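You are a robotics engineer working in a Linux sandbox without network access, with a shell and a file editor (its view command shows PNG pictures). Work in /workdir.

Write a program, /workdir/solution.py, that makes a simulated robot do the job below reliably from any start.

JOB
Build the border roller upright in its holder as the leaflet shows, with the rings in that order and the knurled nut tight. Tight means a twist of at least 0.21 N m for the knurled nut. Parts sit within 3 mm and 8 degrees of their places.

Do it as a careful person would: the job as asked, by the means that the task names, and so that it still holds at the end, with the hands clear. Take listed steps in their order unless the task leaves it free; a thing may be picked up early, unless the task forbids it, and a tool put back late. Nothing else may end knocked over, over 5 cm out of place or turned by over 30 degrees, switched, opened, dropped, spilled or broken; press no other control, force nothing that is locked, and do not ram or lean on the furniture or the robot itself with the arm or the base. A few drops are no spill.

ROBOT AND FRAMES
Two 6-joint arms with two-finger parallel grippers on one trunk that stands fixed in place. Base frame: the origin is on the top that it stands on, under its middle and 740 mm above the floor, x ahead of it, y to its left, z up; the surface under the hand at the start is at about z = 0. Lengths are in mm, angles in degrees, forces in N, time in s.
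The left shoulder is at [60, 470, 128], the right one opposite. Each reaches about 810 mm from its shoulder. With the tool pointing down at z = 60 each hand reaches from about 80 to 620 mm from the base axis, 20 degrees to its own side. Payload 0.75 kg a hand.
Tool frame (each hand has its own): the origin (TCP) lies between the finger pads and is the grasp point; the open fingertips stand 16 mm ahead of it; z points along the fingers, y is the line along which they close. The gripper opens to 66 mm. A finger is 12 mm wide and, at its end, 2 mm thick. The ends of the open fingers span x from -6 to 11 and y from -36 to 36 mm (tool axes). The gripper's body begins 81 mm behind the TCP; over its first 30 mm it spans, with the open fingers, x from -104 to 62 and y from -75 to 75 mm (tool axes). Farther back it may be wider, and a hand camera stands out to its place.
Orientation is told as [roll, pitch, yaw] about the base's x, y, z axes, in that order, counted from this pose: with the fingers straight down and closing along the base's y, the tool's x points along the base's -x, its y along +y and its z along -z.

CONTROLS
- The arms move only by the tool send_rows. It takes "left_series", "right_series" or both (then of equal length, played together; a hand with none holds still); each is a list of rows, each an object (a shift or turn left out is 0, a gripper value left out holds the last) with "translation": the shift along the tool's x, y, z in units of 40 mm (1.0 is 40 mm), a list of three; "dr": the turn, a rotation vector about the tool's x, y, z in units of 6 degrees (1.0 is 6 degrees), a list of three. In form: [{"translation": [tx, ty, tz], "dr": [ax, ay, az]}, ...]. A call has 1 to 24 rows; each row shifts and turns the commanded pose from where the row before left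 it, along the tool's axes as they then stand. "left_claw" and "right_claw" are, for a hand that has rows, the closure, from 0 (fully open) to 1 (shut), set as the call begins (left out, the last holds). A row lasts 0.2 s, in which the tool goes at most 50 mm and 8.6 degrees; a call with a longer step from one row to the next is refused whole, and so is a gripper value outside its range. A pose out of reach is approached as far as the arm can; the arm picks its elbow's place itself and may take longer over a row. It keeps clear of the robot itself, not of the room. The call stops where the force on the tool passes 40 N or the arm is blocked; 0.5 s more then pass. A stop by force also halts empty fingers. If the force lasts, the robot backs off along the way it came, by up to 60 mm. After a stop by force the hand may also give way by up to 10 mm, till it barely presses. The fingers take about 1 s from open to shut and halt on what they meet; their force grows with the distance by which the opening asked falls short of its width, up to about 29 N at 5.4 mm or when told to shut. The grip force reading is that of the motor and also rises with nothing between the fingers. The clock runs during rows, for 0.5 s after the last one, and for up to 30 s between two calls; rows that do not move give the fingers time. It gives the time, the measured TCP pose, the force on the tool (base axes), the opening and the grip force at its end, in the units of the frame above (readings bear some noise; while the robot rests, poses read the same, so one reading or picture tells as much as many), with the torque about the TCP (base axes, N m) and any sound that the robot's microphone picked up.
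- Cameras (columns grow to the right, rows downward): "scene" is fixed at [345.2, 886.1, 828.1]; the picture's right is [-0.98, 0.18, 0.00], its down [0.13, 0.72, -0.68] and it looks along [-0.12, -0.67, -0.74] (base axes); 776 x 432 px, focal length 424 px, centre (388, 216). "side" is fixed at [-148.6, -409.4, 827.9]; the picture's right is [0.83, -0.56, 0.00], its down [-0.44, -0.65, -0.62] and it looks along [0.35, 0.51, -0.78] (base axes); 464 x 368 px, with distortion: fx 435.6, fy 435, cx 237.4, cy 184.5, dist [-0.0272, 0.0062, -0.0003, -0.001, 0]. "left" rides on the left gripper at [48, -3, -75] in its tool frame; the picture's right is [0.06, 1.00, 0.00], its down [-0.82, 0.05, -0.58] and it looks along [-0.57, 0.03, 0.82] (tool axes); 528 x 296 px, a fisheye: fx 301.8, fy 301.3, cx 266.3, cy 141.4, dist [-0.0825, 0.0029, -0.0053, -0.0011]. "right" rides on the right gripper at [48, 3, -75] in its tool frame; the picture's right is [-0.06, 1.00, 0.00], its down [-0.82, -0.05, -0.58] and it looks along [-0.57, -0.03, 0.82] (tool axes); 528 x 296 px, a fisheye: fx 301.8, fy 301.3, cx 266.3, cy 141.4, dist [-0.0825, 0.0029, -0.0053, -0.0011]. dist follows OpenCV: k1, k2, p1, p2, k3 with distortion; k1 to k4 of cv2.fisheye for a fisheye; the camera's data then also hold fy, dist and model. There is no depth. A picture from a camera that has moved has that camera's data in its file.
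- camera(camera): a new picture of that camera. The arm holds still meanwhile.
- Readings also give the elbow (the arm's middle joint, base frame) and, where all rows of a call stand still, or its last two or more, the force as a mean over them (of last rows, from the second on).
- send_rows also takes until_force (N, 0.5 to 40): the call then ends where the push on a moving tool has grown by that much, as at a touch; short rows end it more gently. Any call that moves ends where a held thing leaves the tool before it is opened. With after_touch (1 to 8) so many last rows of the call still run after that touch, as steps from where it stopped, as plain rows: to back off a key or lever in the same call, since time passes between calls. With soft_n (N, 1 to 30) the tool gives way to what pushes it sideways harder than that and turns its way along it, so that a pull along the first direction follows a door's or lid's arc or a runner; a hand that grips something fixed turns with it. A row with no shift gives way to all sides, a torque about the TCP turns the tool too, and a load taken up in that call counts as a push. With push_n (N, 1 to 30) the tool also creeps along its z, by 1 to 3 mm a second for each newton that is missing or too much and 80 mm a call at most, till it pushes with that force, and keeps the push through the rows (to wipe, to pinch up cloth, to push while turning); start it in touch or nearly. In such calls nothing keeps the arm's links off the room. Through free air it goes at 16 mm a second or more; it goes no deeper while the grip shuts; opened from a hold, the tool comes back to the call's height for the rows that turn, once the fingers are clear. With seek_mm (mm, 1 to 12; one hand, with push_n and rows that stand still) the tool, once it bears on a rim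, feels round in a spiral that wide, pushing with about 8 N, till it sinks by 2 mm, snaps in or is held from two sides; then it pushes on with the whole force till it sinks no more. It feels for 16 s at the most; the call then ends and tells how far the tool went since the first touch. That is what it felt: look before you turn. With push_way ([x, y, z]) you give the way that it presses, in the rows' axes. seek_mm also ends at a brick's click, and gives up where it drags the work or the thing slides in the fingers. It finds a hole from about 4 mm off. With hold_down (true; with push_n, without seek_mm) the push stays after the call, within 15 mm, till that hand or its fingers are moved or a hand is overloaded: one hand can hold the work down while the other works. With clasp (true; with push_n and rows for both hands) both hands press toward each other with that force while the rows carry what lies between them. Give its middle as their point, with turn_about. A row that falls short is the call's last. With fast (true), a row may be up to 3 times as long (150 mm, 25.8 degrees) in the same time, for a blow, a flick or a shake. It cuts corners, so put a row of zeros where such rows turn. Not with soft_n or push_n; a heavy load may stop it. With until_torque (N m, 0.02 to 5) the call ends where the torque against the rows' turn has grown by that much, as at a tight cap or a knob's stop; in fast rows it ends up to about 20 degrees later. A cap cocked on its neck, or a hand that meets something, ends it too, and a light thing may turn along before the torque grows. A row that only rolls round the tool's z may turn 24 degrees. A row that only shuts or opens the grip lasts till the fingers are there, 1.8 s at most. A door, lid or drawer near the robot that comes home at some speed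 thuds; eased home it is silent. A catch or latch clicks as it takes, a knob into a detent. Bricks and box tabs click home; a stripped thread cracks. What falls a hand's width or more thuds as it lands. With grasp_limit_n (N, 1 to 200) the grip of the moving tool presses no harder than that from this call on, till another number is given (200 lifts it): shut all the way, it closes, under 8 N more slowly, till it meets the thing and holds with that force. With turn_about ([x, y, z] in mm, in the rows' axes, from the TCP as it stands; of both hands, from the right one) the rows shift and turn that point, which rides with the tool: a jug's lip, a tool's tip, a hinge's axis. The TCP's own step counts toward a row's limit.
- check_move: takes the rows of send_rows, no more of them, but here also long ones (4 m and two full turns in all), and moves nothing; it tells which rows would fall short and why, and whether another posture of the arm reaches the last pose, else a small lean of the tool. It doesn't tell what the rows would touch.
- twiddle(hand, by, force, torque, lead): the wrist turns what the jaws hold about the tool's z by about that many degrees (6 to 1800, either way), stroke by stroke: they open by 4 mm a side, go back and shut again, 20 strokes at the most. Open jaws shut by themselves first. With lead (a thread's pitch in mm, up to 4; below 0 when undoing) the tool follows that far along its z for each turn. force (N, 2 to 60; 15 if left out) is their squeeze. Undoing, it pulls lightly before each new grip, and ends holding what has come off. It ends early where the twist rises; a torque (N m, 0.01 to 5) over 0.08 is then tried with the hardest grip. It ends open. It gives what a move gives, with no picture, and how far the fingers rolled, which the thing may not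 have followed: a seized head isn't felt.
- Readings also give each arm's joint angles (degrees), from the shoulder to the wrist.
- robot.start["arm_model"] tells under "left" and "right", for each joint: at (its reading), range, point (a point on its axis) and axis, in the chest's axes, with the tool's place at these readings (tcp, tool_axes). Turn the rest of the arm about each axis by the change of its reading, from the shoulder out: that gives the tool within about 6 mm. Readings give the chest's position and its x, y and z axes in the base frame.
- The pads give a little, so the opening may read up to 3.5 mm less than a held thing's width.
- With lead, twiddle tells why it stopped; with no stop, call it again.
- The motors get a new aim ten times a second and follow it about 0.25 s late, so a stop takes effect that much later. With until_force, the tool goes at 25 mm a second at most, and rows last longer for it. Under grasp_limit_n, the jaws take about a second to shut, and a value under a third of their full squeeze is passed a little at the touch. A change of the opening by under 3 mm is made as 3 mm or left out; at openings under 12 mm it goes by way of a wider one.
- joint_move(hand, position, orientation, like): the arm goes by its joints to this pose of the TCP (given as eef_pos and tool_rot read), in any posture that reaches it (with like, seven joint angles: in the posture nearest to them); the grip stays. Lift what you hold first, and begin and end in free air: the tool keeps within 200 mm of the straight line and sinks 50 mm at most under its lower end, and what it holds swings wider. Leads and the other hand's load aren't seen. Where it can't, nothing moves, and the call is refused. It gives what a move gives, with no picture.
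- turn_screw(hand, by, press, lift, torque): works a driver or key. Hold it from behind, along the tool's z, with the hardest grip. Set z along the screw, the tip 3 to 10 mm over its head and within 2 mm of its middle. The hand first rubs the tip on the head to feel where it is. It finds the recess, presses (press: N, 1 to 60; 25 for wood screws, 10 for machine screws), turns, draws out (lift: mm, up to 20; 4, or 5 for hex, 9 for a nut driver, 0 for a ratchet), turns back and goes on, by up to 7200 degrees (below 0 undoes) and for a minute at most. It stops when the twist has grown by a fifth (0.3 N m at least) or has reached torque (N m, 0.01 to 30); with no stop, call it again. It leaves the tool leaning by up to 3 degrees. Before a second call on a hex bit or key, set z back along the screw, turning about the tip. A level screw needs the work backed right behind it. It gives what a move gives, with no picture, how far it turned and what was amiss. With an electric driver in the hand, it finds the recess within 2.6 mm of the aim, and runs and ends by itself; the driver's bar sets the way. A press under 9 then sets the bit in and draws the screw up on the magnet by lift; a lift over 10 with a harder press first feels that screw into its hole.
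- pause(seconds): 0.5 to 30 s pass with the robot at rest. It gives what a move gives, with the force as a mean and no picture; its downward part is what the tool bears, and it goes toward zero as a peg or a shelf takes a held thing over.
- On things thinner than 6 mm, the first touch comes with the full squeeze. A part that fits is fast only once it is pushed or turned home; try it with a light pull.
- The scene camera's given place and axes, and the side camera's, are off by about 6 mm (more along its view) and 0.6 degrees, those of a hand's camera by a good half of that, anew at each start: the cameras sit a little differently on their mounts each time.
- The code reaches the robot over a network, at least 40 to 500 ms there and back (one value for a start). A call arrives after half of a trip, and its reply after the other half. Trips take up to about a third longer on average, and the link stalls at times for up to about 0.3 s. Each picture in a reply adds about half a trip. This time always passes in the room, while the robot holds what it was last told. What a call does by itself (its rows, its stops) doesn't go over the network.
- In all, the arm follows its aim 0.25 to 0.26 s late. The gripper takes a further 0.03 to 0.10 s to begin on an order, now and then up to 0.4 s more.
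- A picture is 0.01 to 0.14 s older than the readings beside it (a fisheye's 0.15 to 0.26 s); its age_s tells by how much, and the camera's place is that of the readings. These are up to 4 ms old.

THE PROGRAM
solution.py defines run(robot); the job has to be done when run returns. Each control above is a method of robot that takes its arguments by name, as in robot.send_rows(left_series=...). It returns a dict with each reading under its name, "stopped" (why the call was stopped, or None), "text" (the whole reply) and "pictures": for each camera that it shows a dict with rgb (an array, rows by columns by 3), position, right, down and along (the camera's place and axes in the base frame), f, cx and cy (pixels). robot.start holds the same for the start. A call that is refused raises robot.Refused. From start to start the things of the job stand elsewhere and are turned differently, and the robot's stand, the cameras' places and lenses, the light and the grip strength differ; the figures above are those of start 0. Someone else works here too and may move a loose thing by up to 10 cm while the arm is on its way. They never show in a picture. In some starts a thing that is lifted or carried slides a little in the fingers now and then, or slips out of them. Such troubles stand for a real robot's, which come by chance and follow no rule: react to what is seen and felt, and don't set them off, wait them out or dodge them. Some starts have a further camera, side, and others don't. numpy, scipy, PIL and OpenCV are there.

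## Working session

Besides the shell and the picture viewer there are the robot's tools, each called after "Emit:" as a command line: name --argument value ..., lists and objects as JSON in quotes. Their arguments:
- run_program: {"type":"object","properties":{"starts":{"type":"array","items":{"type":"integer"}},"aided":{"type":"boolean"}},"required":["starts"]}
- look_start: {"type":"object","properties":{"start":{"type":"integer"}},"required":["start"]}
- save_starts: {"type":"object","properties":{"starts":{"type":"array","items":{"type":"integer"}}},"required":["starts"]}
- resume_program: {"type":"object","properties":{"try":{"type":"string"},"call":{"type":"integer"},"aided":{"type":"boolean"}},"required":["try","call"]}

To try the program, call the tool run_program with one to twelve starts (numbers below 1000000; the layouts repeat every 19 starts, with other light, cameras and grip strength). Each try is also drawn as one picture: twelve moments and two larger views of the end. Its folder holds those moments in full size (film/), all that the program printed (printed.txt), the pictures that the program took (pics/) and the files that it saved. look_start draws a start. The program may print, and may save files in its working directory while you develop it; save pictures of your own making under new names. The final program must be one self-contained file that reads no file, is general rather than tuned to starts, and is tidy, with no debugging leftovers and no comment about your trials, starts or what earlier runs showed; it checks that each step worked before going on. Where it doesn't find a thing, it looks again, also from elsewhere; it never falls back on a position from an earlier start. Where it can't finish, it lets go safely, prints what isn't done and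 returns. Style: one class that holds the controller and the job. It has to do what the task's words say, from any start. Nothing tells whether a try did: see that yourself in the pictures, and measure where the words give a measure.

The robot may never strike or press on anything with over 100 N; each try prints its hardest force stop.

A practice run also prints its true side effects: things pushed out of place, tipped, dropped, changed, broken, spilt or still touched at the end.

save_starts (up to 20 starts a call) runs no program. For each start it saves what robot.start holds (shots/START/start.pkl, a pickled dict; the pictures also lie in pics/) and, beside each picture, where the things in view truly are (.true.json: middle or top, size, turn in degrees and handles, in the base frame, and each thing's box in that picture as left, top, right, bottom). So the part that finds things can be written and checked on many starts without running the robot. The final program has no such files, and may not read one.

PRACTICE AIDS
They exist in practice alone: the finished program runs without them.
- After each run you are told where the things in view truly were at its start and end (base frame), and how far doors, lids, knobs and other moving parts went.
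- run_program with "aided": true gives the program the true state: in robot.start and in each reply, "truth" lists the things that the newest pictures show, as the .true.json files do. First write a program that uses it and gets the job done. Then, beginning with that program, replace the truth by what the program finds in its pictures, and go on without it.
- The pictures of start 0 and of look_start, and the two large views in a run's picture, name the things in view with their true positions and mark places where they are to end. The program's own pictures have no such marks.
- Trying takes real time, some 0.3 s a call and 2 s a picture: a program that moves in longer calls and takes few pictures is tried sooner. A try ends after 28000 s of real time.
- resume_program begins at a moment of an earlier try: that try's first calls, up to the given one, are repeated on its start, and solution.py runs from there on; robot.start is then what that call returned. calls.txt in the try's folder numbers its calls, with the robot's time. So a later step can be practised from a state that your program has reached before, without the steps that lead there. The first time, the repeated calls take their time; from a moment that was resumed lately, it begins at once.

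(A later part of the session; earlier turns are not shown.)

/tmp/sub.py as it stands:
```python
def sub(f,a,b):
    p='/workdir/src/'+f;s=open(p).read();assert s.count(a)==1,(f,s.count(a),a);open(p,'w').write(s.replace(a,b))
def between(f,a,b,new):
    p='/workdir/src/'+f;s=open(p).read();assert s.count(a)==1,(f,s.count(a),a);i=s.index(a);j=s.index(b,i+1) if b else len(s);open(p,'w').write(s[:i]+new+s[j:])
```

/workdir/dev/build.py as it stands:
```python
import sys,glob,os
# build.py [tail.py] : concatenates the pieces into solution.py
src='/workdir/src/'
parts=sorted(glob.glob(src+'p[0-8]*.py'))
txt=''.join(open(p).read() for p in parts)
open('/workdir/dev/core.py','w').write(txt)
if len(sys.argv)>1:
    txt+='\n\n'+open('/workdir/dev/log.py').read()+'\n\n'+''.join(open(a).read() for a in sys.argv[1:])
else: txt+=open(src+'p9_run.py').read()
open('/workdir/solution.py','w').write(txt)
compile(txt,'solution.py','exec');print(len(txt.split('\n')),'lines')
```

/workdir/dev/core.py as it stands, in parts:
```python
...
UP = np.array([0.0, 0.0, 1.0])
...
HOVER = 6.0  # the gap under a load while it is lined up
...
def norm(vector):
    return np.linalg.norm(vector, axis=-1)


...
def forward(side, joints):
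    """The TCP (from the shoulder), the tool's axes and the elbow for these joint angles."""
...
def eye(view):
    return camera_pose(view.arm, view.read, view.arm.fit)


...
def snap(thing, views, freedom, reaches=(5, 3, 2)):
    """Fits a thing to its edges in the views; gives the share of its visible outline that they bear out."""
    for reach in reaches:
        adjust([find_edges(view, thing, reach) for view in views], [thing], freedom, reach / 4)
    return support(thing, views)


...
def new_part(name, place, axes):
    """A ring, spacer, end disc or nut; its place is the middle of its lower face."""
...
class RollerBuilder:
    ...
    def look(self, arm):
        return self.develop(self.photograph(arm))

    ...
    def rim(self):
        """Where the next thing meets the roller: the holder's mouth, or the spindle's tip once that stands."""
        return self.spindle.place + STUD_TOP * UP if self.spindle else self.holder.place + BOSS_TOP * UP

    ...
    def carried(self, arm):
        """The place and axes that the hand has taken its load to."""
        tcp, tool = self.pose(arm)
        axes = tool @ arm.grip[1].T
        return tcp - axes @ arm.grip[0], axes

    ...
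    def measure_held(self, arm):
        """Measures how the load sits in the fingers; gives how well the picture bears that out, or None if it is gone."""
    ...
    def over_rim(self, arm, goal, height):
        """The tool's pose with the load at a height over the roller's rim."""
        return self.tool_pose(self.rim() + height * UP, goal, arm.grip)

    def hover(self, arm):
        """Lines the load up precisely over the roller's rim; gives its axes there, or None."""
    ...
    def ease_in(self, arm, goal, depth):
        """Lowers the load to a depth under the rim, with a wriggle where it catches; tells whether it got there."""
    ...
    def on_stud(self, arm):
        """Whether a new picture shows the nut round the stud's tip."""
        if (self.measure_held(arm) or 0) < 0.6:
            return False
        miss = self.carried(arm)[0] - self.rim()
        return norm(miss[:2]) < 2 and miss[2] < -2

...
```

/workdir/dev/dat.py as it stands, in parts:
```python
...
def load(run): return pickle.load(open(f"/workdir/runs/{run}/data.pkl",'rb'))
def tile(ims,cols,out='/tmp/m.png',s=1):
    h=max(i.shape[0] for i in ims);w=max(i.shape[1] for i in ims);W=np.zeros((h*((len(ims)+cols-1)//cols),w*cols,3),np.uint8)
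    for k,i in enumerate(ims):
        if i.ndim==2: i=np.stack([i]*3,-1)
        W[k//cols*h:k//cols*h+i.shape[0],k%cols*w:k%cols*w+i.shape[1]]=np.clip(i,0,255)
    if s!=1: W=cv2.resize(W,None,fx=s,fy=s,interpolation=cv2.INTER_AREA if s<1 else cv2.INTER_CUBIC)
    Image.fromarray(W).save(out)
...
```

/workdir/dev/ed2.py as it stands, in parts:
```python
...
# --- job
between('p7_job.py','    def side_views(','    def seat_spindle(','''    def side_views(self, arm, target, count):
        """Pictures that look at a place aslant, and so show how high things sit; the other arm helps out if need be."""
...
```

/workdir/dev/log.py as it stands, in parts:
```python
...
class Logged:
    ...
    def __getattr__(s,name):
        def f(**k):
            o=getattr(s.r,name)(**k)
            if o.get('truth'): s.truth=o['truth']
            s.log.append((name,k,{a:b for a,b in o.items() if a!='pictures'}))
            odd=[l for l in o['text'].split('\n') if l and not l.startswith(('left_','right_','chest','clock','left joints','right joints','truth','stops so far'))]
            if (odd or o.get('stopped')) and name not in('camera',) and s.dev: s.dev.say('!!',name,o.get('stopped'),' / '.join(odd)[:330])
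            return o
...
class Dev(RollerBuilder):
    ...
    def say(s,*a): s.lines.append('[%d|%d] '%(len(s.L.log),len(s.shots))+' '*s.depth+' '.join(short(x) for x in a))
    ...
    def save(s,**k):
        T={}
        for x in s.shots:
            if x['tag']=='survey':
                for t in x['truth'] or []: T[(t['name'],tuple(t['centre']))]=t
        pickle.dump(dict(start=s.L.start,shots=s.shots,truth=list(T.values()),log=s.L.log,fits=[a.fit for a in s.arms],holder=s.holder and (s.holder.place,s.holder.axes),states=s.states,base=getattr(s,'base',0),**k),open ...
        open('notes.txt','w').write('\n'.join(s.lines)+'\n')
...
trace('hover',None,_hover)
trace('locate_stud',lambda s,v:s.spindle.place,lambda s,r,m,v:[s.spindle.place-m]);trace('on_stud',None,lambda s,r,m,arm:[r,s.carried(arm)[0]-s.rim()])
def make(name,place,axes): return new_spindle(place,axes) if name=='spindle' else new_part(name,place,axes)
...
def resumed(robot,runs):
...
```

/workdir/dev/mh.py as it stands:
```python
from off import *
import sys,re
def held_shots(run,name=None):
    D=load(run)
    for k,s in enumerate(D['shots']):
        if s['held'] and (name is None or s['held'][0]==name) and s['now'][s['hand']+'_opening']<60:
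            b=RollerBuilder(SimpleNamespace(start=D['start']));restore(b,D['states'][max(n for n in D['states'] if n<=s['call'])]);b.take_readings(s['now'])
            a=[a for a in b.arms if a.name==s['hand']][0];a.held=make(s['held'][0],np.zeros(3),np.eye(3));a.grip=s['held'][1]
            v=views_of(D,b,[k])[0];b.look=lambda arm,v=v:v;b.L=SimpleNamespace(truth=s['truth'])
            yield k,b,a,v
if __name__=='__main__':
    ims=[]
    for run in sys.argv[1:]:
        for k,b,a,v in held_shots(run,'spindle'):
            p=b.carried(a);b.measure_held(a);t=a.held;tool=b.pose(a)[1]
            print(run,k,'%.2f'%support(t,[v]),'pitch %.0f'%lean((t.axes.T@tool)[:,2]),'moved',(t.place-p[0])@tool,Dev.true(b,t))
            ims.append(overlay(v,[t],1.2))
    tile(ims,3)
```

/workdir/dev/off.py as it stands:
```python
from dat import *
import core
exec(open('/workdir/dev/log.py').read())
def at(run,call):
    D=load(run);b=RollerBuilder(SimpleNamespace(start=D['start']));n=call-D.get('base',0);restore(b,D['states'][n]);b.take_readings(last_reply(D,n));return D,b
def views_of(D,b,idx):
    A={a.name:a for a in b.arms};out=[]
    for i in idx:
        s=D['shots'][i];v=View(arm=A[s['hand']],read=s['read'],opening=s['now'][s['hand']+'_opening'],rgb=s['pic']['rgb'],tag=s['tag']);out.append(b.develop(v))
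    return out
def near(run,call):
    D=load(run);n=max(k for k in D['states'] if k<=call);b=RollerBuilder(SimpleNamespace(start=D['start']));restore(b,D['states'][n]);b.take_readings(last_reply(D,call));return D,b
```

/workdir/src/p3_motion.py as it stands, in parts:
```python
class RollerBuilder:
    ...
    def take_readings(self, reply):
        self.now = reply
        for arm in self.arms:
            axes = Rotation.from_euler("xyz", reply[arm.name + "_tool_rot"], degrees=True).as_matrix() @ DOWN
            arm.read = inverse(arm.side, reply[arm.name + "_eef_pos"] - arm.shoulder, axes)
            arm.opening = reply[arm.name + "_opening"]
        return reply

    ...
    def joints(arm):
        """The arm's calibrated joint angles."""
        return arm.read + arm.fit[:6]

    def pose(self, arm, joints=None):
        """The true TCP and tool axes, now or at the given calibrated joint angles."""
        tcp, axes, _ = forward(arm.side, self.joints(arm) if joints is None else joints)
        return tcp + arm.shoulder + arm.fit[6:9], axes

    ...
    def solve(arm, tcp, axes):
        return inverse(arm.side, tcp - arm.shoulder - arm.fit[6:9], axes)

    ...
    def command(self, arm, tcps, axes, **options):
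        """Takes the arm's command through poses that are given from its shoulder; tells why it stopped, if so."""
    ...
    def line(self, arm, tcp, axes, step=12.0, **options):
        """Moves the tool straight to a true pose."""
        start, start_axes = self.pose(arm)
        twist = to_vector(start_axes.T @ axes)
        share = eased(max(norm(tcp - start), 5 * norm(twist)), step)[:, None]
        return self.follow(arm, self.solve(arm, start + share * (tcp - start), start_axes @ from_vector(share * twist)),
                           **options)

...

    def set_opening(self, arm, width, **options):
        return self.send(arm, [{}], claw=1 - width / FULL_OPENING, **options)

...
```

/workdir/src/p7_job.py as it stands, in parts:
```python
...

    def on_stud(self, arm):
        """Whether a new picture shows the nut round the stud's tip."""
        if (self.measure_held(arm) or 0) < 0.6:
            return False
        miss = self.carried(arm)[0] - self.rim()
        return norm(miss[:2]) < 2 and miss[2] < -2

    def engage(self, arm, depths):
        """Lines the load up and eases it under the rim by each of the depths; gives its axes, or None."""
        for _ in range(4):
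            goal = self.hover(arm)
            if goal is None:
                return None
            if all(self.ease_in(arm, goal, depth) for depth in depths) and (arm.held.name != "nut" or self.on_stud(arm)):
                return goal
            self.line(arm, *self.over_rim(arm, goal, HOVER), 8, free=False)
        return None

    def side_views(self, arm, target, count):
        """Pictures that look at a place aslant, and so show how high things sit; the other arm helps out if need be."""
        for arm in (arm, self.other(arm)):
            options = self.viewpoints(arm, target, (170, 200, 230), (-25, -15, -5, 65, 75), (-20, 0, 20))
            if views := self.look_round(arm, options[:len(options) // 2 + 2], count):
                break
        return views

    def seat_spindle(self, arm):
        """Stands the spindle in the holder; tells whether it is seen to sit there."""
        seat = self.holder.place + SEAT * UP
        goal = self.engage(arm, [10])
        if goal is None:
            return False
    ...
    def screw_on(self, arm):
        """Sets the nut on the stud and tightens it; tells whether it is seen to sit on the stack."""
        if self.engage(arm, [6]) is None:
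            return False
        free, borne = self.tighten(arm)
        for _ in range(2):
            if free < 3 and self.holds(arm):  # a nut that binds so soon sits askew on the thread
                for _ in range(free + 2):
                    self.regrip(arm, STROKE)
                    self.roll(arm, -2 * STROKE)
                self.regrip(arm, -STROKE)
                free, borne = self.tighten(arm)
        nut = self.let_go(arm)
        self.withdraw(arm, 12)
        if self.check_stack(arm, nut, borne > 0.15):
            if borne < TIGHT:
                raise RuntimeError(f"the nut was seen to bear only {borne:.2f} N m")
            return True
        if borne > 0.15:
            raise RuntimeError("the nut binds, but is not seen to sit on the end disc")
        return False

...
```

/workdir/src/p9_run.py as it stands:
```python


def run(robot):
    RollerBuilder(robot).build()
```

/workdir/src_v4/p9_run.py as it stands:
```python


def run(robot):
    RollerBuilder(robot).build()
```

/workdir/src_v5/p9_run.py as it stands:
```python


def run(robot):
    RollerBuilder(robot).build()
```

```bash
cd /workdir/dev; cat > z1.py <<'EOF'
from mh import *
import os
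R=[r for r in sorted(os.listdir('/workdir/runs')) if r[:3] in('017','018','016','015')]
for run in R:
  for k,b,a,v in held_shots(run,'nut'):
    if norm(b.carried(a)[0]-b.rim())>20: continue
    b.locate_stud=lambda v:None
    sc=b.measure_held(a);t=a.held;T=b.L.truth
    nut=[x for x in T if x['name']=='knurled nut'][0];ds=[x for x in T if x['name']=='end disc' and x['centre'][2]>140]
    if not ds: continue
    tr=np.array(nut['centre'])-ds[0]['centre'];tool=b.pose(a)[1];out=[]
    out.append(tr-(t.place+6*t.axes[:,2]-(b.spindle.place*[1,1,0]+148*UP)))
    for z,sz in((143,0.5),(144,0.5),(143.5,3)):
        d=new_part('end disc',b.spindle.place*[1,1,0]+z*UP,np.eye(3));s=snap(d,[v],(3,3,sz,0,0,0),(8,4,2.5))
        out.append(tr-(t.place+6*t.axes[:,2]-d.place-5*UP))
    print(run,k,'%.2f %.2f'%(sc,s),*[o@tool for o in out],'z %.1f'%d.place[2],nut['centre'],ds[0]['centre'])
EOF
python3 z1.py
```

```text
015_start1 4 0.88 0.74 [ 0.4 -1.7 -0.1] [ 0.7 -0.6 -0.4] [ 0.7 -0.6 -1. ] [ 0.7 -0.6 -0.6] z 143.5 [281.0, 52.0, 180.0] [280.0, 50.0, 148.0]
016_start1 0 0.88 0.79 [-0.4 -0.8  2.1] [-0.6 -0.1  1.8] [-0.6 -0.2  1.7] [-0.5  0.   1.4] z 143.7 [281.0, 50.0, 160.0] [281.0, 50.0, 149.0]
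016_start1 1 0.96 0.79 [-0.3 -0.9  0.4] [-0.  -0.6  0.9] [ 0.1 -0.7  0.4] [-0.  -0.6  0.8] z 142.5 [281.0, 50.0, 160.0] [281.0, 50.0, 149.0]
016_start1 2 0.88 0.83 [-3.3 -0.3  4.1] [-1.9  0.   3.4] [-1.9  0.   3.3] [-1.9  0.   3.3] z 143.9 [280.0, 50.0, 160.0] [280.0, 50.0, 149.0]
016_start1 3 0.88 0.82 [-3.6 -0.2  4.3] [-2.  -0.2  3.7] [-2.  -0.2  3.7] [-1.9 -0.2  3.6] z 143.8 [280.0, 50.0, 160.0] [280.0, 50.0, 149.0]
016_start1 4 0.89 0.72 [-2.6  0.2  3. ] [-1.2 -0.3  2.2] [-1.1 -0.3  2.2] [-1.1 -0.3  2.1] z 143.9 [281.0, 50.0, 160.0] [281.0, 50.0, 149.0]
016_start1 5 0.92 0.83 [-1.2  1.1  1.8] [-0.1  0.2  0.8] [-0.   0.2  0.7] [-0.   0.2  0.7] z 144.1 [281.0, 49.0, 160.0] [281.0, 49.0, 149.0]
016_start1 6 0.81 0.82 [0.  1.4 1. ] [ 0.3 -0.   0.6] [0.4 0.  0.4] [ 0.2 -0.   0.8] z 143.2 [281.0, 49.0, 160.0] [281.0, 49.0, 149.0]
016_start1 7 0.84 0.79 [-3.3  2.5  6.7] [-5.   0.5  6.2] [-5.   0.5  6.1] [-5.   0.5  6.1] z 143.6 [282.0, 48.0, 160.0] [282.0, 48.0, 149.0]
016_start1 8 0.88 0.50 [-2.2  2.   6.4] [-2.5  0.4  5.5] [-2.6  0.4  3.7] [-1.8  0.7  2.5] z 146.9 [283.0, 47.0, 160.0] [283.0, 47.0, 149.0]
016_start1 9 0.96 0.50 [-0.9  1.4  6.7] [-1.4  1.5  5.8] [-2.   0.2  4.5] [-1.2  0.8  2.6] z 147.1 [283.0, 46.0, 160.0] [283.0, 46.0, 149.0]
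016_start1 10 0.84 0.36 [1.  0.6 7.1] [1.2 0.4 8.5] [1.6 0.2 6.9] [-1.5  2.2 14.3] z 135.8 [286.0, 43.0, 160.0] [285.0, 44.0, 149.0]
016_start1 11 0.88 0.76 [-1.9 -0.3  2.2] [-0.2 -0.3  1.4] [-0.1 -0.3  1.4] [-0.1 -0.3  1.3] z 143.9 [280.0, 49.0, 160.0] [281.0, 50.0, 148.0]
016_start1 12 0.92 0.83 [-1.7  0.5  2. ] [-0.6 -0.2  1.6] [-0.3  0.2  1.1] [-0.3  0.2  0.9] z 144.0 [280.0, 50.0, 160.0] [281.0, 50.0, 148.0]
016_start1 13 0.85 0.83 [-3.1  0.   2.7] [-1.7 -0.3  2.3] [-1.7 -0.3  2.2] [-1.6 -0.3  2.1] z 143.6 [280.0, 50.0, 160.0] [280.0, 50.0, 148.0]
016_start1 14 0.88 0.83 [-4.  -0.8  3.6] [-2.  -0.5  3.4] [-2.  -0.5  3.1] [-2.  -0.5  3.3] z 143.4 [279.0, 51.0, 160.0] [279.0, 51.0, 149.0]
016_start1 15 0.92 0.70 [-2.8  1.5  2.4] [-2.4  0.3  2.8] [-2.3  0.2  2.7] [-2.4  0.3  2.8] z 142.6 [280.0, 50.0, 160.0] [280.0, 50.0, 148.0]
017_start21 105 0.89 0.79 [-0.8  0.   1.1] [-2.2  0.4  1.8] [-2.   0.2  0.6] [-2.5  0.5  3.7] z 140.4 [280.0, 99.0, 181.0] [280.0, 100.0, 148.0]
017_start24 103 0.96 0.64 [ 2.  -0.4 -0.9] [ 1.1 -1.3 -0.9] [ 1.2 -1.4 -1.6] [ 0.7 -1.2  1.8] z 140.3 [279.0, 52.0, 179.0] [280.0, 50.0, 148.0]
017_start27 109 0.92 0.71 [-0.1  0.1  0.2] [0.2 0.  0.8] [0.2 0.  0.1] [-0.  -0.   2.1] z 141.2 [330.0, 1.0, 180.0] [330.0, 0.0, 148.0]
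018_start25 90 0.96 0.76 [-0.9 -0.4  0.1] [0.3 0.1 1.3] [0.4 0.1 0.9] [0.2 0.2 2.1] z 141.1 [328.0, 0.0, 177.0] [330.0, 0.0, 148.0]
018_start29 83 1.00 0.75 [-0.1  1.2 -0.3] [-0.  -0.2 -0.7] [ 0.1 -0.3 -1.3] [ 0.  -0.3 -0.8] z 143.6 [334.0, 2.0, 182.0] [331.0, 0.0, 148.0]
018_start31 93 0.96 0.73 [ 1.9 -0.1 -1.5] [ 1.8 -0.3 -1.3] [ 2.  -0.2 -2.1] [ 1.8 -0.4 -1. ] z 142.6 [332.0, -100.0, 182.0] [330.0, -100.0, 148.0]
018_start32 83 0.96 0.80 [ 2.2  0.4 -1.9] [ 2.2 -0.5 -2.2] [ 2.2 -0.5 -2.7] [ 2.3 -0.5 -2.9] z 144.1 [332.0, 98.0, 183.0] [330.0, 100.0, 148.0]
018_start33 86 0.96 0.77 [ 0.1 -0.5  0.1] [ 0.8 -0.5  0.8] [ 0.8 -0.3  0. ] [ 0.6 -0.5  1.5] z 141.5 [282.0, -51.0, 180.0] [281.0, -50.0, 148.0]
018_start34 88 0.96 0.72 [ 0.5  0.3 -0.3] [ 0.1 -0.4 -0.2] [ 0.2 -0.5 -1.1] [ 0.2 -0.4 -0.5] z 143.2 [233.0, 48.0, 186.0] [230.0, 50.0, 148.0]
018_start35 88 1.00 0.63 [ 2.3  0.4 -0. ] [ 1.2  0.2 -0.3] [ 1.3  0.  -1.2] [ 1.2  0.2 -0.2] z 143.2 [279.0, 50.0, 181.0] [281.0, 50.0, 148.0]
018_start36 86 1.00 0.74 [-0.7 -0.8  0.4] [-0.2 -0.4  0.8] [-0.  -0.2 -0.1] [-0.4 -0.4  2.4] z 141.0 [329.0, 1.0, 180.0] [330.0, 0.0, 148.0]
018_start37 83 0.92 0.76 [ 1.7  1.7 -1. ] [ 1.1 -0.1 -1. ] [ 1.1 -0.1 -1.3] [ 1.1  0.  -0.4] z 142.4 [281.0, 52.0, 179.0] [281.0, 51.0, 148.0]
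```

```bash
cd /workdir/dev; cat > t8.py <<'EOF'
def run(robot):
    b=resumed(robot,[('018_start37',466)]);t0=time.time();arm=[a for a in b.arms if a.held][0];b.tag='nut'
    def T(n): return [(x['centre'],x['tilt']) for x in b.L.truth if x['name']==n and x['centre'][2]>60]
    try:
        goal=b.hover(arm);b.say('hover truth',T('knurled nut'),T('spindle'))
        rim=b.rim
        for off in ([0,0],[1.5,0],[-1.5,0],[0,1.5],[0,-1.5],[3,0],[-3,0],[0,3],[0,-3],[4.5,0],[-4.5,0]):
            d=b.pose(arm)[1]@[*off,0]*[1,1,0];b.rim=lambda:rim()+d
            b.say('--- offset',off,d)
            goal=b.hover(arm)
            if goal is None: break
            b.look(arm);b.say('hover truth',T('knurled nut'),T('spindle'))
            ok=b.ease_in(arm,goal,6);b.rim=rim
            r=b.on_stud(arm);b.say('RESULT',off,ok,r,T('knurled nut'),T('spindle'))
            b.line(arm,*b.over_rim(arm,goal,HOVER),8,free=False)
    except Exception: b.say(traceback.format_exc()[-900:])
    b.say('real',time.time()-t0,'cpu',time.process_time());b.save()
EOF
python3 - <<'EOF'
p='/workdir/dev/log.py';s=open(p).read()
s=s.replace("'truth','stops so far'))]","'truth')) and not l.strip().startswith('stops so far')]")
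open(p,'w').write(s)
EOF
python3 build.py t8.py; python3 -c "
import pickle;D=pickle.load(open('/workdir/runs/018_start37/data.pkl','rb'));print(repr(D['log'][465][2]['text'][-300:]))"; sed -n '464,470p' /workdir/runs/018_start37/calls.txt | cut -c1-100
```

```text
1759 lines
"\nright_joint angles: [0.7, -35.3, 0.0, 105.5, -2.0, 103.5, -2.5]\nright_elbow: [-64.8, -472.2, 407.0]\nleft joints allow a turn about the tool's z of: [320.0, -20.0]\nchest position: [-0.0, -0.0, 127.9]\nchest axes: [[1.0, 0.0, 0.0], [0.0, 1.0, 0.0], [0.0, 0.0, 1.0]]\nstops so far: 2, the hardest at 40 N"
464 799.2 s send_rows
465 799.2 s camera
466 800.7 s send_rows
467 802.6 s send_rows
468 803.4 s send_rows
469 804.1 s send_rows
470 805.1 s send_rows
```

Emit:
resume_program --try "018_start37" --call 466 --aided true

```text
start 37: the program ran to its end; ended at 818 s after 20 calls; force stops 1, the hardest at 40 N; side effects: wk roller nut is still touched; picture: runs/019_start37/film.png
truly, at the start (base frame, mm): spindle middle [123.0, 288.0, 79.0], turned -101.0 degrees; end disc middle [173.0, -83.0, 5.0], turned 175.0 degrees; dot ring middle [134.0, 139.0, 8.0], turned 111.0 degrees; spacer middle [260.0, -152.0, 5.0], turned 144.0 degrees; diamond ring middle [456.0, -303.0, 8.0], turned -122.0 degrees; spacer middle [412.0, 70.0, 5.0], turned 115.0 degrees; bar ring middle [351.0, -183.0, 8.0], turned 90.0 degrees; spacer middle [348.0, -22.0, 5.0], turned 23.0 degrees; cross ring middle [320.0, 294.0, 8.0], turned -171.0 degrees; end disc middle [206.0, 51.0, 5.0], turned -96.0 degrees; knurled nut middle [172.0, -322.0, 6.0], turned -87.0 degrees; spindle block middle [360.0, 200.0, 16.0], turned -90.0 degrees; leaflet middle [585.0, 71.0, 133.0], turned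 -80.0 degrees; sealed dye bottle middle [650.0, -350.0, 55.0], turned -93.0 degrees
truly, at the end (base frame, mm): spindle middle [280.0, 50.0, 89.0], turned -90.0 degrees; end disc middle [280.0, 51.0, 45.0], turned 179.0 degrees; dot ring middle [280.0, 50.0, 58.0], turned 90.0 degrees; spacer middle [281.0, 51.0, 122.0], turned -90.0 degrees; diamond ring middle [280.0, 51.0, 84.0], turned 90.0 degrees; spacer middle [281.0, 50.0, 97.0], turned 90.0 degrees; bar ring middle [281.0, 51.0, 110.0], turned -180.0 degrees; spacer middle [280.0, 51.0, 71.0], turned -1.0 degrees; cross ring middle [281.0, 51.0, 135.0], turned -180.0 degrees; end disc middle [281.0, 51.0, 148.0], turned -90.0 degrees; knurled nut middle [281.0, 52.0, 177.0], turned -10.0 degrees; spindle block middle [360.0, 200.0, 16.0], turned -90.0 degrees; leaflet middle [585.0, 71.0, 133.0], turned -80.0 degrees
```

```bash
cd /workdir; cut -c1-190 runs/019_start37/notes.txt; cd dev; python3 - <<'EOF'
from dat import *
D=load('019_start37');tile([cv2.resize(s['pic']['rgb'][::-1,::-1][20:220,140:390],None,fx=1.5,fy=1.5) for s in D['shots']],4)
EOF
```

```text
[3|1]   locate_stud [1.8 0.6 0. ]
[3|1]  measure_held True 0.92 30.70 moved [-0.1 -0.1  0. ] tilt [-0.1 -0.4 -0. ] TRUE-EST [-0.3 -1.1  1.5] dyaw -8 tilt 0/0.3
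[5|1]  settle 1 [-0.1  0.4 -0.3]
[5|1] hover True [ 62.2  23.   65.3   0.9  91.3 152.4]
[5|1] hover truth (((281.00,50.00,180.00),1)) (((280.00,50.00,89.00),0))
[5|1] --- offset (0,0) [0. 0. 0.]
[8|2]   locate_stud [0.2 0.1 0. ]
[8|2]  measure_held True 0.92 30.70 moved [-0.1  0.   0.1] tilt [ 0.  -0.1  0. ] TRUE-EST [-0.7 -1.8  1.8] dyaw -8 tilt 1/0.3
[10|2]  settle 1 [-0.1  0.4  0.8]
[10|2] hover True [ 62.3  22.9  65.3   0.7  91.2 152.8]
[12|3] hover truth (((281.00,50.00,181.00),1)) (((280.00,50.00,89.00),0))
[14|3]  lower 2 z 178.74 [ 0.9 -3.1  2.2] F [  4.6 -11.5  13.6]
[16|4]   locate_stud [-0.3 -0.3  0. ]
[16|4]  measure_held True 0.77 30.70 moved [ 3.8 -0.2 -7.6] tilt [-0.6 -5.6 -0. ] TRUE-EST [-0.3  2.8 -4.8] dyaw -9 tilt 18/4.5
[16|4] on_stud False [ 1.6 -6.8  3.9]
[16|4] RESULT (0,0) True False (((283.00,46.00,172.00),18)) (((280.00,50.00,89.00),0))
[17|4] --- offset (1.50,0) [ 0.  -1.5  0. ]
[20|5]   locate_stud [0.2 0.1 0. ]
[20|5]  measure_held True 0.85 30.70 moved [-0.6 -0.   0.3] tilt [ 0.1 -1.9  0. ] TRUE-EST [-0.9  2.7 -4. ] dyaw -10 tilt 14/2.0
[20|5] hover False [ 61.2  18.5  73.4   3.   82.4 151. ]
[20|5] real 39.20 cpu 1.57
```

View /tmp/m.png

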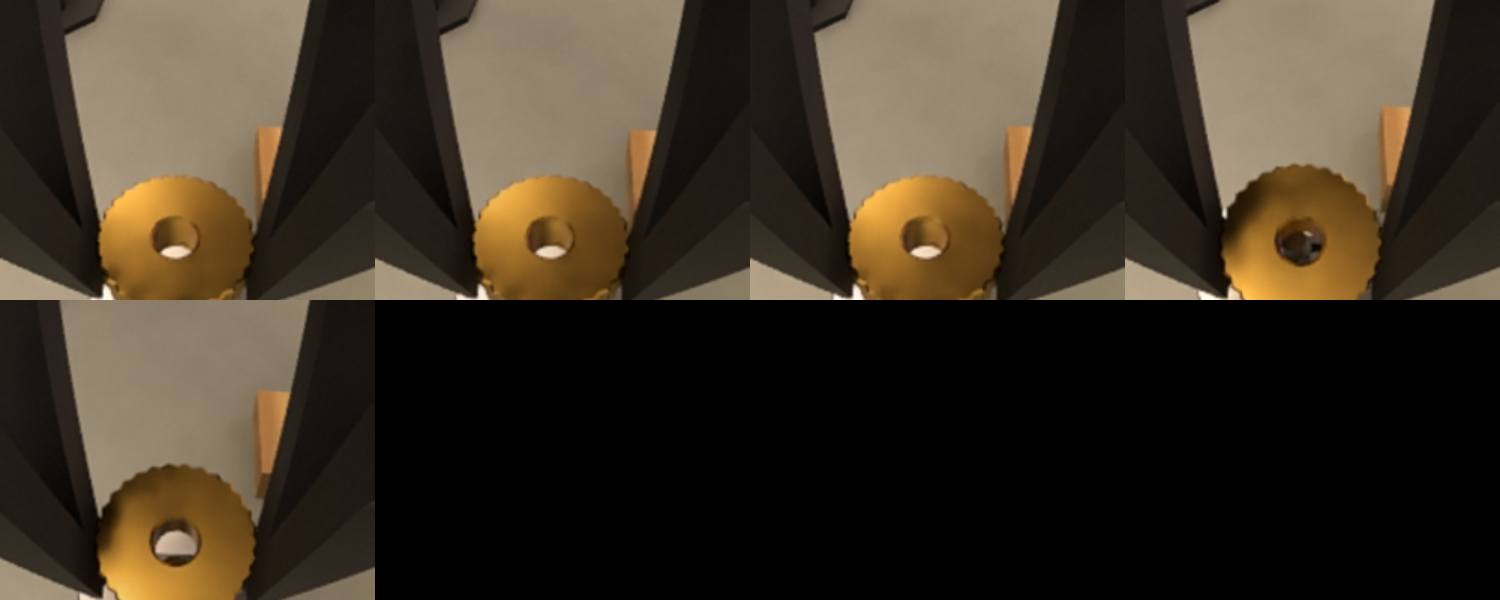

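```bash
cd /workdir/dev; cat y10.py | head -30; python3 - <<'EOF'
from off import *
D,b=near('019_start37',10)
a=[a for a in b.arms if a.held][0]
for i,(n,k,o) in enumerate(D['log']):
    if 'left_tool_rot' in o:
        b.take_readings(o);rows=k.get(a.name+'_series',[])
        ax=b.pose(a)[1];tot=sum(np.array(r.get('translation',[0,0,0]))*40 for r in rows)
        print(i+1,n,len(rows),'cmd',ax@tot,'tcp',b.pose(a)[0],'q',a.read,'F',o[a.name+'_ft_force'],o['clock'])
EOF
```

```text
from off import *
import sys,re
np.set_printoptions(precision=1)
def taus(a,o):
    tcp,ax,el=forward(a.side,a.read);y=turn(2,a.side*a.read[0])[:,1];F=np.array(o[a.name+'_ft_force']);T=np.array(o[a.name+'_torque'])
    return np.array([np.cross(y,(tcp-p)/1000)@F+y@T for p in (0*el,el,tcp-HAND*ax[:,2])])
for run in sys.argv[1:]:
    D=load(run);L=open(f'/workdir/runs/{run}/notes.txt').read();print(run)
    for n in map(int,re.findall(r'\[(\d+)\|\d+\] +hover True',L)):
        _,b=at(run,n);a=[a for a in b.arms if a.held][0]
        if a.held.name=='spindle': continue
        top=b.spindle.place+STUD_TOP*UP;out=[];rad=unit((top-a.shoulder)*[1,1,0]);R=np.stack([rad,np.cross(UP,rad),UP],1)
        for i in (n,n+1):
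            o=D['log'][i-1][2]
            if 'left_tool_rot' not in o: o=D['log'][i-2][2]
            b.take_readings(o);out.append('%s tau%s'%((b.carried(a)[0]-top)@R,taus(a,o)))
        print('  ',a.name[0],a.held.name[:6].ljust(6),'el%d'%a.rising[2],' -> '.join(out))
1 send_rows 4 cmd [2.5 1.2 1.9] tcp [276.2  47.6 191.9] q [ 62.7  23.5  64.    0.8  91.  152.3] F [-5.8, 13.5, -6.4] 802.1
2 send_rows 1 cmd [0. 0. 0.] tcp [276.3  47.6 192. ] q [ 62.6  23.5  64.    0.8  91.  152.3] F [-7.2, 12.3, -6.0] 802.9
4 send_rows 4 cmd [0.4 4.3 6.5] tcp [277.5  48.8 190.1] q [ 62.3  23.2  64.9   1.2  90.2 152. ] F [8.2, -17.0, 3.8] 804.4
5 send_rows 1 cmd [0.6 1.4 0.3] tcp [277.7  50.6 190.3] q [ 62.2  22.8  65.4   1.2  90.  151.9] F [9.0, -15.9, 4.6] 805.1
6 send_rows 4 cmd [-0.1 -3.8 -6. ] tcp [278.7  51.2 192.9] q [ 62.2  22.9  64.7   0.8  90.7 151.9] F [-6.5, 13.6, -6.5] 806.5
7 send_rows 1 cmd [0. 0. 0.] tcp [278.7  51.1 193. ] q [ 62.2  22.9  64.7   0.8  90.8 151.9] F [-6.2, 13.3, -7.0] 807.3
9 send_rows 4 cmd [-2.4  1.6  6.1] tcp [276.7  50.2 190.7] q [ 62.5  22.5  65.7   0.8  89.6 152.2] F [9.8, -17.7, 4.7] 808.8
10 send_rows 1 cmd [ 4.1 -1.2 -8.2] tcp [277.9  50.5 191.5] q [ 62.2  22.7  65.4   0.9  90.  152.3] F [-5.9, 13.3, -6.7] 809.5
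11 send_rows 1 cmd [0. 0. 0.] tcp [278.   50.4 191.5] q [ 62.2  22.7  65.3   0.9  90.  152.4] F [-7.1, 13.1, -6.3] 810.2
13 send_rows 7 cmd [ -0.6   1.1 -16.4] tcp [279.5  47.8 183. ] q [ 62.1  23.   66.5   1.3  88.  152.2] F [3.9, -8.7, 14.4] 812.3
14 send_rows 1 cmd [-0.   0.1 -4. ] tcp [279.  47. 181.] q [ 62.1  22.8  67.3   1.4  87.1 152.1] F [4.6, -11.5, 13.6] 813.1
15 send_rows 1 cmd [0. 0. 0.] tcp [278.9  46.9 180.8] q [ 62.1  22.8  67.3   1.4  87.1 152.1] F [4.2, -9.6, 14.1] 813.8
17 send_rows 6 cmd [-1.5  7.  19.8] tcp [277.2  53.3 182.2] q [ 61.2  18.4  74.    3.2  80.8 150.7] F [8.8, -16.3, 3.7] 815.8
18 send_rows 4 cmd [-0.5 -3.6  6. ] tcp [277.4  52.9 185.1] q [ 61.2  18.3  73.5   3.2  81.2 150.4] F [0.3, 0.4, -6.3] 817.2
19 send_rows 1 cmd [0. 0. 0.] tcp [277.5  52.8 185.4] q [ 61.2  18.3  73.5   3.3  81.2 150.4] F [1.1, -1.9, -5.8] 817.9
```

```bash
cd /workdir/dev; cat > /tmp/ed.py <<'EOF'
from sub import *
sub('p3_motion.py','''    def set_opening(self''','''    def creep(self, arm, tcp):
        """Lowers the tool to a point, or to a light touch on the way; gives the height that it stays above the point.

        Only the elbow and wrist move, in short steps, since the shoulder's friction would throw the tool off its line.
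        """
        behind = 0.0
        for _ in range(30):
            now = self.pose(arm)[0]
            if now[2] < tcp[2] or behind > 2:
                break
            effects = self.pose(arm, self.joints(arm) + np.eye(6)[2:5])[0] - now
            change = np.r_[0, 0, np.linalg.solve(effects.T, np.r_[0.7 * (tcp - now)[:2], -1.0]), 0]
            change[np.abs(change) < 0.05] = 0
            lag = self.lag(arm, arm.read)
            arm.rising = np.where(change != 0, change > 0, arm.rising).astype(int)
            if self.command(arm, *forward(arm.side, [arm.aim + change + lag - self.lag(arm, arm.read)])[:2]):
                break
            behind = max(behind + 1 + self.pose(arm)[0][2] - now[2], 0) * (now[2] - tcp[2] < 10)
        return self.pose(arm)[0][2] - tcp[2]

    def set_opening(self''')
between('p7_job.py','    def on_stud(self','    def side_views','''    def engage(self, arm, depths):
        """Lines the load up and eases it under the rim by each of the depths; gives its axes, or None."""
        for _ in range(4):
            goal = self.hover(arm)
            if goal is None or all(self.ease_in(arm, goal, depth) for depth in depths):
                return goal
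            self.line(arm, *self.over_rim(arm, goal, HOVER), 8, free=False)
        return None

    def start_nut(self, arm):
        """Feels for the stud so lightly that the nut does not tip in the fingers; tells whether it is seen to sink onto it."""
        for x, y in ((0, 0), (1.6, 0), (-1.6, 0), (0, 1.4), (0, -1.4), (3, 0), (-3, 0)):
            goal = self.hover(arm)
            if goal is None:
                return False
            tcp, axes = self.over_rim(arm, goal, -7)
            if self.creep(arm, tcp + axes @ [x, y, 0]) < 4.5 and (self.measure_held(arm) or 0) > 0.6:
                miss = self.carried(arm)[0] - self.rim()
                if norm(miss[:2]) < 3.5 and miss[2] < -2:
                    return True
            self.line(arm, *self.over_rim(arm, goal, HOVER), 8, free=False)
        return False

''')
sub('p7_job.py','if self.engage(arm, [6]) is None:','if not self.start_nut(arm):')
EOF
python3 /tmp/ed.py; sed -i "s/trace('on_stud',None,lambda s,r,m,arm:\[r,s.carried(arm)\[0\]-s.rim()\])/trace('start_nut',None,lambda s,r,m,arm:[r,s.carried(arm)[0]-s.rim()]);trace('creep',lambda s,*a:len(s.L.log),lambda s,r,m,arm,tcp:[len(s.L.log)-m,r,_err(s,arm,tcp),'F',np.array(s.now[arm.name+'_ft_force'])])/" log.py
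cat > t8.py <<'EOF'
def run(robot):
    b=resumed(robot,[('018_start37',466)]);t0=time.time();arm=[a for a in b.arms if a.held][0];b.tag='nut'
    def T(n): return [(x['centre'],x['tilt']) for x in b.L.truth if x['name']==n and x['centre'][2]>60]
    try:
        goal=b.hover(arm)
        for off in ([0,0],[1.5,0],[-1.5,0],[0,1.5],[0,-1.5],[3,0],[-3,0],[0,3],[0,-3],[4.5,0],[-4.5,0]):
            b.say('--- offset',off)
            goal=b.hover(arm)
            if goal is None: break
            tcp,axes=b.over_rim(arm,goal,-7)
            r=b.creep(arm,tcp+axes@[*off,0]);b.measure_held(arm)
            b.say('RESULT',off,r,(b.carried(arm)[0]-b.rim())@axes,T('knurled nut'),T('spindle'))
            b.line(arm,*b.over_rim(arm,goal,HOVER),8,free=False)
    except Exception: b.say(traceback.format_exc()[-900:])
    b.say('real',time.time()-t0,'cpu',time.process_time());b.save()
EOF
python3 build.py t8.py
```

```text
1782 lines
```

Emit:
resume_program --try "018_start37" --call 466 --aided true

```text
start 37: the program ran to its end; ended at 972 s after 217 calls; force stops 0; side effects: wk roller nut is still touched; picture: runs/020_start37/film.png
truly, at the start (base frame, mm): spindle middle [123.0, 288.0, 79.0], turned -101.0 degrees; end disc middle [173.0, -83.0, 5.0], turned 175.0 degrees; dot ring middle [134.0, 139.0, 8.0], turned 111.0 degrees; spacer middle [260.0, -152.0, 5.0], turned 144.0 degrees; diamond ring middle [456.0, -303.0, 8.0], turned -122.0 degrees; spacer middle [412.0, 70.0, 5.0], turned 115.0 degrees; bar ring middle [351.0, -183.0, 8.0], turned 90.0 degrees; spacer middle [348.0, -22.0, 5.0], turned 23.0 degrees; cross ring middle [320.0, 294.0, 8.0], turned -171.0 degrees; end disc middle [206.0, 51.0, 5.0], turned -96.0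 degrees; knurled nut middle [172.0, -322.0, 6.0], turned -87.0 degrees; spindle block middle [360.0, 200.0, 16.0], turned -90.0 degrees; leaflet middle [585.0, 71.0, 133.0], turned -80.0 degrees; sealed dye bottle middle [650.0, -350.0, 55.0], turned -93.0 degrees
truly, at the end (base frame, mm): spindle middle [280.0, 50.0, 89.0], turned -90.0 degrees; end disc middle [280.0, 50.0, 45.0], turned 179.0 degrees; dot ring middle [279.0, 50.0, 58.0], turned 90.0 degrees; spacer middle [280.0, 50.0, 122.0], turned -90.0 degrees; diamond ring middle [279.0, 50.0, 84.0], turned 90.0 degrees; spacer middle [280.0, 50.0, 97.0], turned 90.0 degrees; bar ring middle [280.0, 50.0, 110.0], turned -180.0 degrees; spacer middle [280.0, 50.0, 71.0], turned -1.0 degrees; cross ring middle [280.0, 50.0, 135.0], turned -180.0 degrees; end disc middle [280.0, 50.0, 148.0], turned -90.0 degrees; knurled nut middle [280.0, 51.0, 179.0], turned -9.0 degrees; spindle block middle [360.0, 200.0, 16.0], turned -90.0 degrees; leaflet middle [585.0, 71.0, 133.0], turned -80.0 degrees
```

```bash
cd /workdir; grep -E "RESULT|creep|Trace|Error" runs/020_start37/notes.txt | cut -c1-190; cd dev; python3 - <<'EOF'
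from off import *
D,b=near('020_start37',10)
a=[a for a in b.arms if a.held][0]
for i,(n,k,o) in enumerate(D['log'][:50]):
    if 'left_tool_rot' in o:
        b.take_readings(o);rows=k.get(a.name+'_series',[])
        print(i+1,len(rows),'tcp',b.pose(a)[0].round(1),'q',a.read.round(2),'F',o[a.name+'_ft_force'])
EOF
```

```text
[21|2] creep 12 5.23 [-0.2 -0.2  5.2] F [  6.6 -11.4   4.3]
[23|3] RESULT (0,0) 5.23 [ 0.2 -0.1  1.8] (((281.00,49.00,173.00),1)) (((280.00,50.00,89.00),0))
[38|4] creep 9 6.81 [-0.1  0.5  6.8] F [ 4.6 -9.7  2.3]
[40|5] RESULT (1.50,0) 6.81 [ 1.6  0.1 -0.2] (((281.00,48.00,174.00),2)) (((280.00,50.00,89.00),0))
[58|6] creep 12 5.87 [0.4 0.2 5.9] F [ 3.3 -7.2  2. ]
[60|7] RESULT (-1.50,0) 5.87 [-1.7 -0.2  1.2] (((281.00,51.00,173.00),1)) (((280.00,50.00,89.00),0))
[77|8] creep 11 5.23 [0.1 0.  5.2] F [  7.8 -13.4   4. ]
[79|9] RESULT (0,1.50) 5.23 [-0.1  1.3  1.9] (((280.00,49.00,173.00),1)) (((280.00,50.00,89.00),0))
[93|10] creep 8 5.66 [ 0.2 -0.5  5.7] F [ 2.  -3.6  7.3]
[95|11] RESULT (0,-1.50) 5.66 [-0.5 -0.8  1.6] (((283.00,49.00,173.00),1)) (((281.00,50.00,89.00),1))
[109|12] creep 8 5.61 [-0.5 -0.7  5.6] F [ 4.3 -9.1  9.6]
[111|13] RESULT (3,0) 5.61 [ 4.8  0.3 -0.4] (((281.00,45.00,174.00),2)) (((280.00,50.00,89.00),0))
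[122|14] creep 6 8.35 [ 0.4 -0.2  8.4] F [ 1.4 -2.8  8.6]
[124|15] RESULT (-3,0) 8.35 [-3.2 -0.1 -1.5] (((281.00,53.00,174.00),3)) (((280.00,50.00,89.00),0))
[145|16] creep 12 3.52 [-0.  -0.5  3.5] F [  7.1 -12.7   2.9]
[147|17] RESULT (0,3) 3.52 [0.3 1.3 3.7] (((278.00,50.00,169.00),1)) (((279.00,50.00,89.00),1))
[159|18] creep 6 7.98 [ 0.6 -1.1  8. ] F [  4.8 -10.5  13.5]
[161|19] RESULT (0,-3) 7.98 [-0.  -3.5 -1.2] (((284.00,50.00,174.00),2)) (((280.00,50.00,89.00),0))
[175|20] creep 9 7.12 [ 0.4 -0.9  7.1] F [ 2.8 -6.5 10. ]
[177|21] RESULT (4.50,0) 7.12 [ 7.3 -0.3 -2.9] (((281.00,45.00,173.00),4)) (((279.00,51.00,89.00),0))
[214|22] creep 30 3.19 [ 0.  -0.3  3.2] F [ 3.2 -4.9 11.6]
[216|23] RESULT (-4.50,0) 3.19 [-6.2 -0.1  3.7] (((280.00,57.00,169.00),47)) (((280.00,49.00,89.00),1))
1 4 tcp [276.   47.6 191.9] q [ 62.7  23.5  64.    0.8  91.  152.3] F [-5.8, 13.6, -6.5]
2 1 tcp [276.1  47.5 192. ] q [ 62.7  23.5  64.    0.8  91.  152.3] F [-7.3, 12.4, -6.0]
4 4 tcp [277.6  49.2 190.2] q [ 62.3  23.1  65.    1.2  90.2 152. ] F [8.1, -17.0, 3.7]
5 1 tcp [278.5  50.  189.7] q [ 62.3  23.1  65.1   0.8  90.1 151.9] F [6.9, -12.8, 1.6]
6 4 tcp [277.3  50.4 192.3] q [ 62.3  23.   64.7   1.   90.8 152.4] F [1.0, -0.6, -7.4]
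7 1 tcp [277.3  50.3 192.7] q [ 62.3  23.   64.7   1.1  90.8 152.4] F [1.3, -1.1, -7.3]
9 4 tcp [277.6  50.5 191. ] q [ 62.4  22.8  65.4   0.8  90.  152.1] F [5.3, -9.0, 0.0]
10 1 tcp [277.6  50.6 191.1] q [ 62.4  22.7  65.4   0.7  90.  151.9] F [2.1, -4.0, -1.8]
11 1 tcp [277.6  50.5 191.3] q [ 62.4  22.6  65.5   0.7  89.9 151.9] F [4.0, -7.3, 0.3]
12 1 tcp [277.8  48.5 190.4] q [ 62.4  22.6  65.6   0.8  89.2 151.8] F [6.8, -14.1, 3.6]
13 1 tcp [278.1  50.1 188.1] q [ 62.4  22.6  66.2   0.5  89.  151.9] F [8.3, -14.8, 2.3]
14 1 tcp [278.   50.2 188.1] q [ 62.4  22.6  66.2   0.5  89.  151.9] F [5.2, -8.7, -0.3]
15 1 tcp [278.3  49.6 188.2] q [ 62.5  22.6  66.1   0.5  88.9 152. ] F [6.3, -11.9, 3.2]
16 1 tcp [278.2  49.8 185.1] q [ 62.4  22.6  66.7   0.5  88.5 151.9] F [7.9, -14.9, 3.6]
17 1 tcp [278.   50.  184.3] q [ 62.5  22.6  66.9   0.5  88.3 151.9] F [9.0, -15.3, 4.4]
18 1 tcp [278.  50. 184.] q [ 62.5  22.6  67.    0.5  88.2 151.9] F [7.9, -14.9, 3.0]
19 1 tcp [278.1  49.7 184. ] q [ 62.5  22.5  67.    0.5  88.1 152. ] F [6.4, -11.7, 3.3]
20 1 tcp [277.7  49.9 182.8] q [ 62.5  22.4  67.4   0.5  87.8 152. ] F [8.1, -15.8, 4.4]
21 1 tcp [277.8  49.7 182.8] q [ 62.5  22.4  67.4   0.5  87.7 151.9] F [6.6, -11.4, 4.3]
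22 1 tcp [277.7  49.7 182.8] q [ 62.5  22.4  67.4   0.5  87.7 151.9] F [6.8, -12.0, 4.0]
24 4 tcp [278.3  49.8 190.8] q [ 62.3  22.9  65.2   0.8  90.  151.7] F [-6.9, 13.1, -6.8]
25 4 tcp [278.3  49.7 194. ] q [ 62.1  22.9  64.6   1.2  90.5 151.9] F [3.0, -6.3, -4.0]
26 1 tcp [278.3  49.7 194.2] q [ 62.1  22.9  64.6   1.2  90.5 151.9] F [3.8, -7.3, -2.5]
28 4 tcp [277.   48.3 193.1] q [ 62.5  22.8  64.9   0.9  90.  152.1] F [8.5, -15.3, 2.6]
29 1 tcp [277.8  50.5 191.8] q [ 62.3  22.6  65.4   0.8  90.  152.2] F [3.2, -6.9, -0.9]
30 1 tcp [277.   49.8 192.1] q [ 62.2  22.6  65.3   1.3  89.9 152.2] F [3.0, -6.3, -0.4]
31 1 tcp [278.1  48.1 190.6] q [ 62.2  22.6  65.7   1.3  89.  152.2] F [8.0, -15.0, 3.9]
32 1 tcp [278.   48.  189.2] q [ 62.2  22.6  65.9   1.3  88.8 152.2] F [7.7, -15.1, 4.5]
33 1 tcp [278.3  48.2 187.8] q [ 62.2  22.7  66.1   1.3  88.6 152.2] F [7.4, -15.3, 3.5]
34 1 tcp [277.9  48.7 186.1] q [ 62.2  22.6  66.6   1.4  88.3 152.2] F [8.5, -15.5, 4.0]
35 1 tcp [277.8  48.8 185.9] q [ 62.2  22.5  66.7   1.4  88.2 152.2] F [8.2, -16.1, 3.5]
36 1 tcp [277.5  49.2 184.5] q [ 62.2  22.5  67.    1.3  88.  152.2] F [8.6, -16.4, 3.6]
37 1 tcp [277.4  49.3 184.6] q [ 62.2  22.4  67.1   1.3  88.  152.2] F [4.8, -9.0, 0.6]
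38 1 tcp [277.7  49.  184.6] q [ 62.2  22.4  67.1   1.3  87.9 152.2] F [4.6, -9.7, 2.3]
39 1 tcp [277.7  49.  184.7] q [ 62.2  22.4  67.1   1.3  87.9 152.2] F [5.0, -9.5, 1.5]
41 4 tcp [277.1  50.8 189.5] q [ 62.2  22.8  65.7   1.3  89.9 151.8] F [-6.5, 14.3, -5.6]
42 4 tcp [277.   51.2 191.7] q [ 62.2  22.8  65.1   1.2  90.5 151.8] F [-6.1, 12.9, -6.9]
43 1 tcp [277.1  51.1 191.7] q [ 62.2  22.8  65.1   1.2  90.5 151.8] F [-6.0, 12.5, -6.2]
45 4 tcp [278.2  51.3 190.2] q [ 62.1  22.8  65.4   1.   90.2 152. ] F [3.8, -6.2, -2.5]
46 1 tcp [277.8  50.4 191.3] q [ 62.1  22.7  65.4   1.3  89.9 151.9] F [7.8, -17.7, 4.0]
47 1 tcp [278.9  50.9 190.9] q [ 62.1  22.7  65.5   1.1  89.8 151.9] F [6.3, -11.8, 0.7]
48 1 tcp [278.2  52.4 189.3] q [ 62.1  22.5  66.    1.   89.7 151.9] F [8.0, -16.1, 2.1]
49 1 tcp [276.8  51.6 188.7] q [ 62.1  22.5  66.2   1.5  89.5 151.9] F [7.6, -16.7, 3.9]
50 1 tcp [277.8  52.3 188.6] q [ 62.   22.4  66.4   1.2  89.4 151.8] F [4.4, -9.8, 0.8]
```

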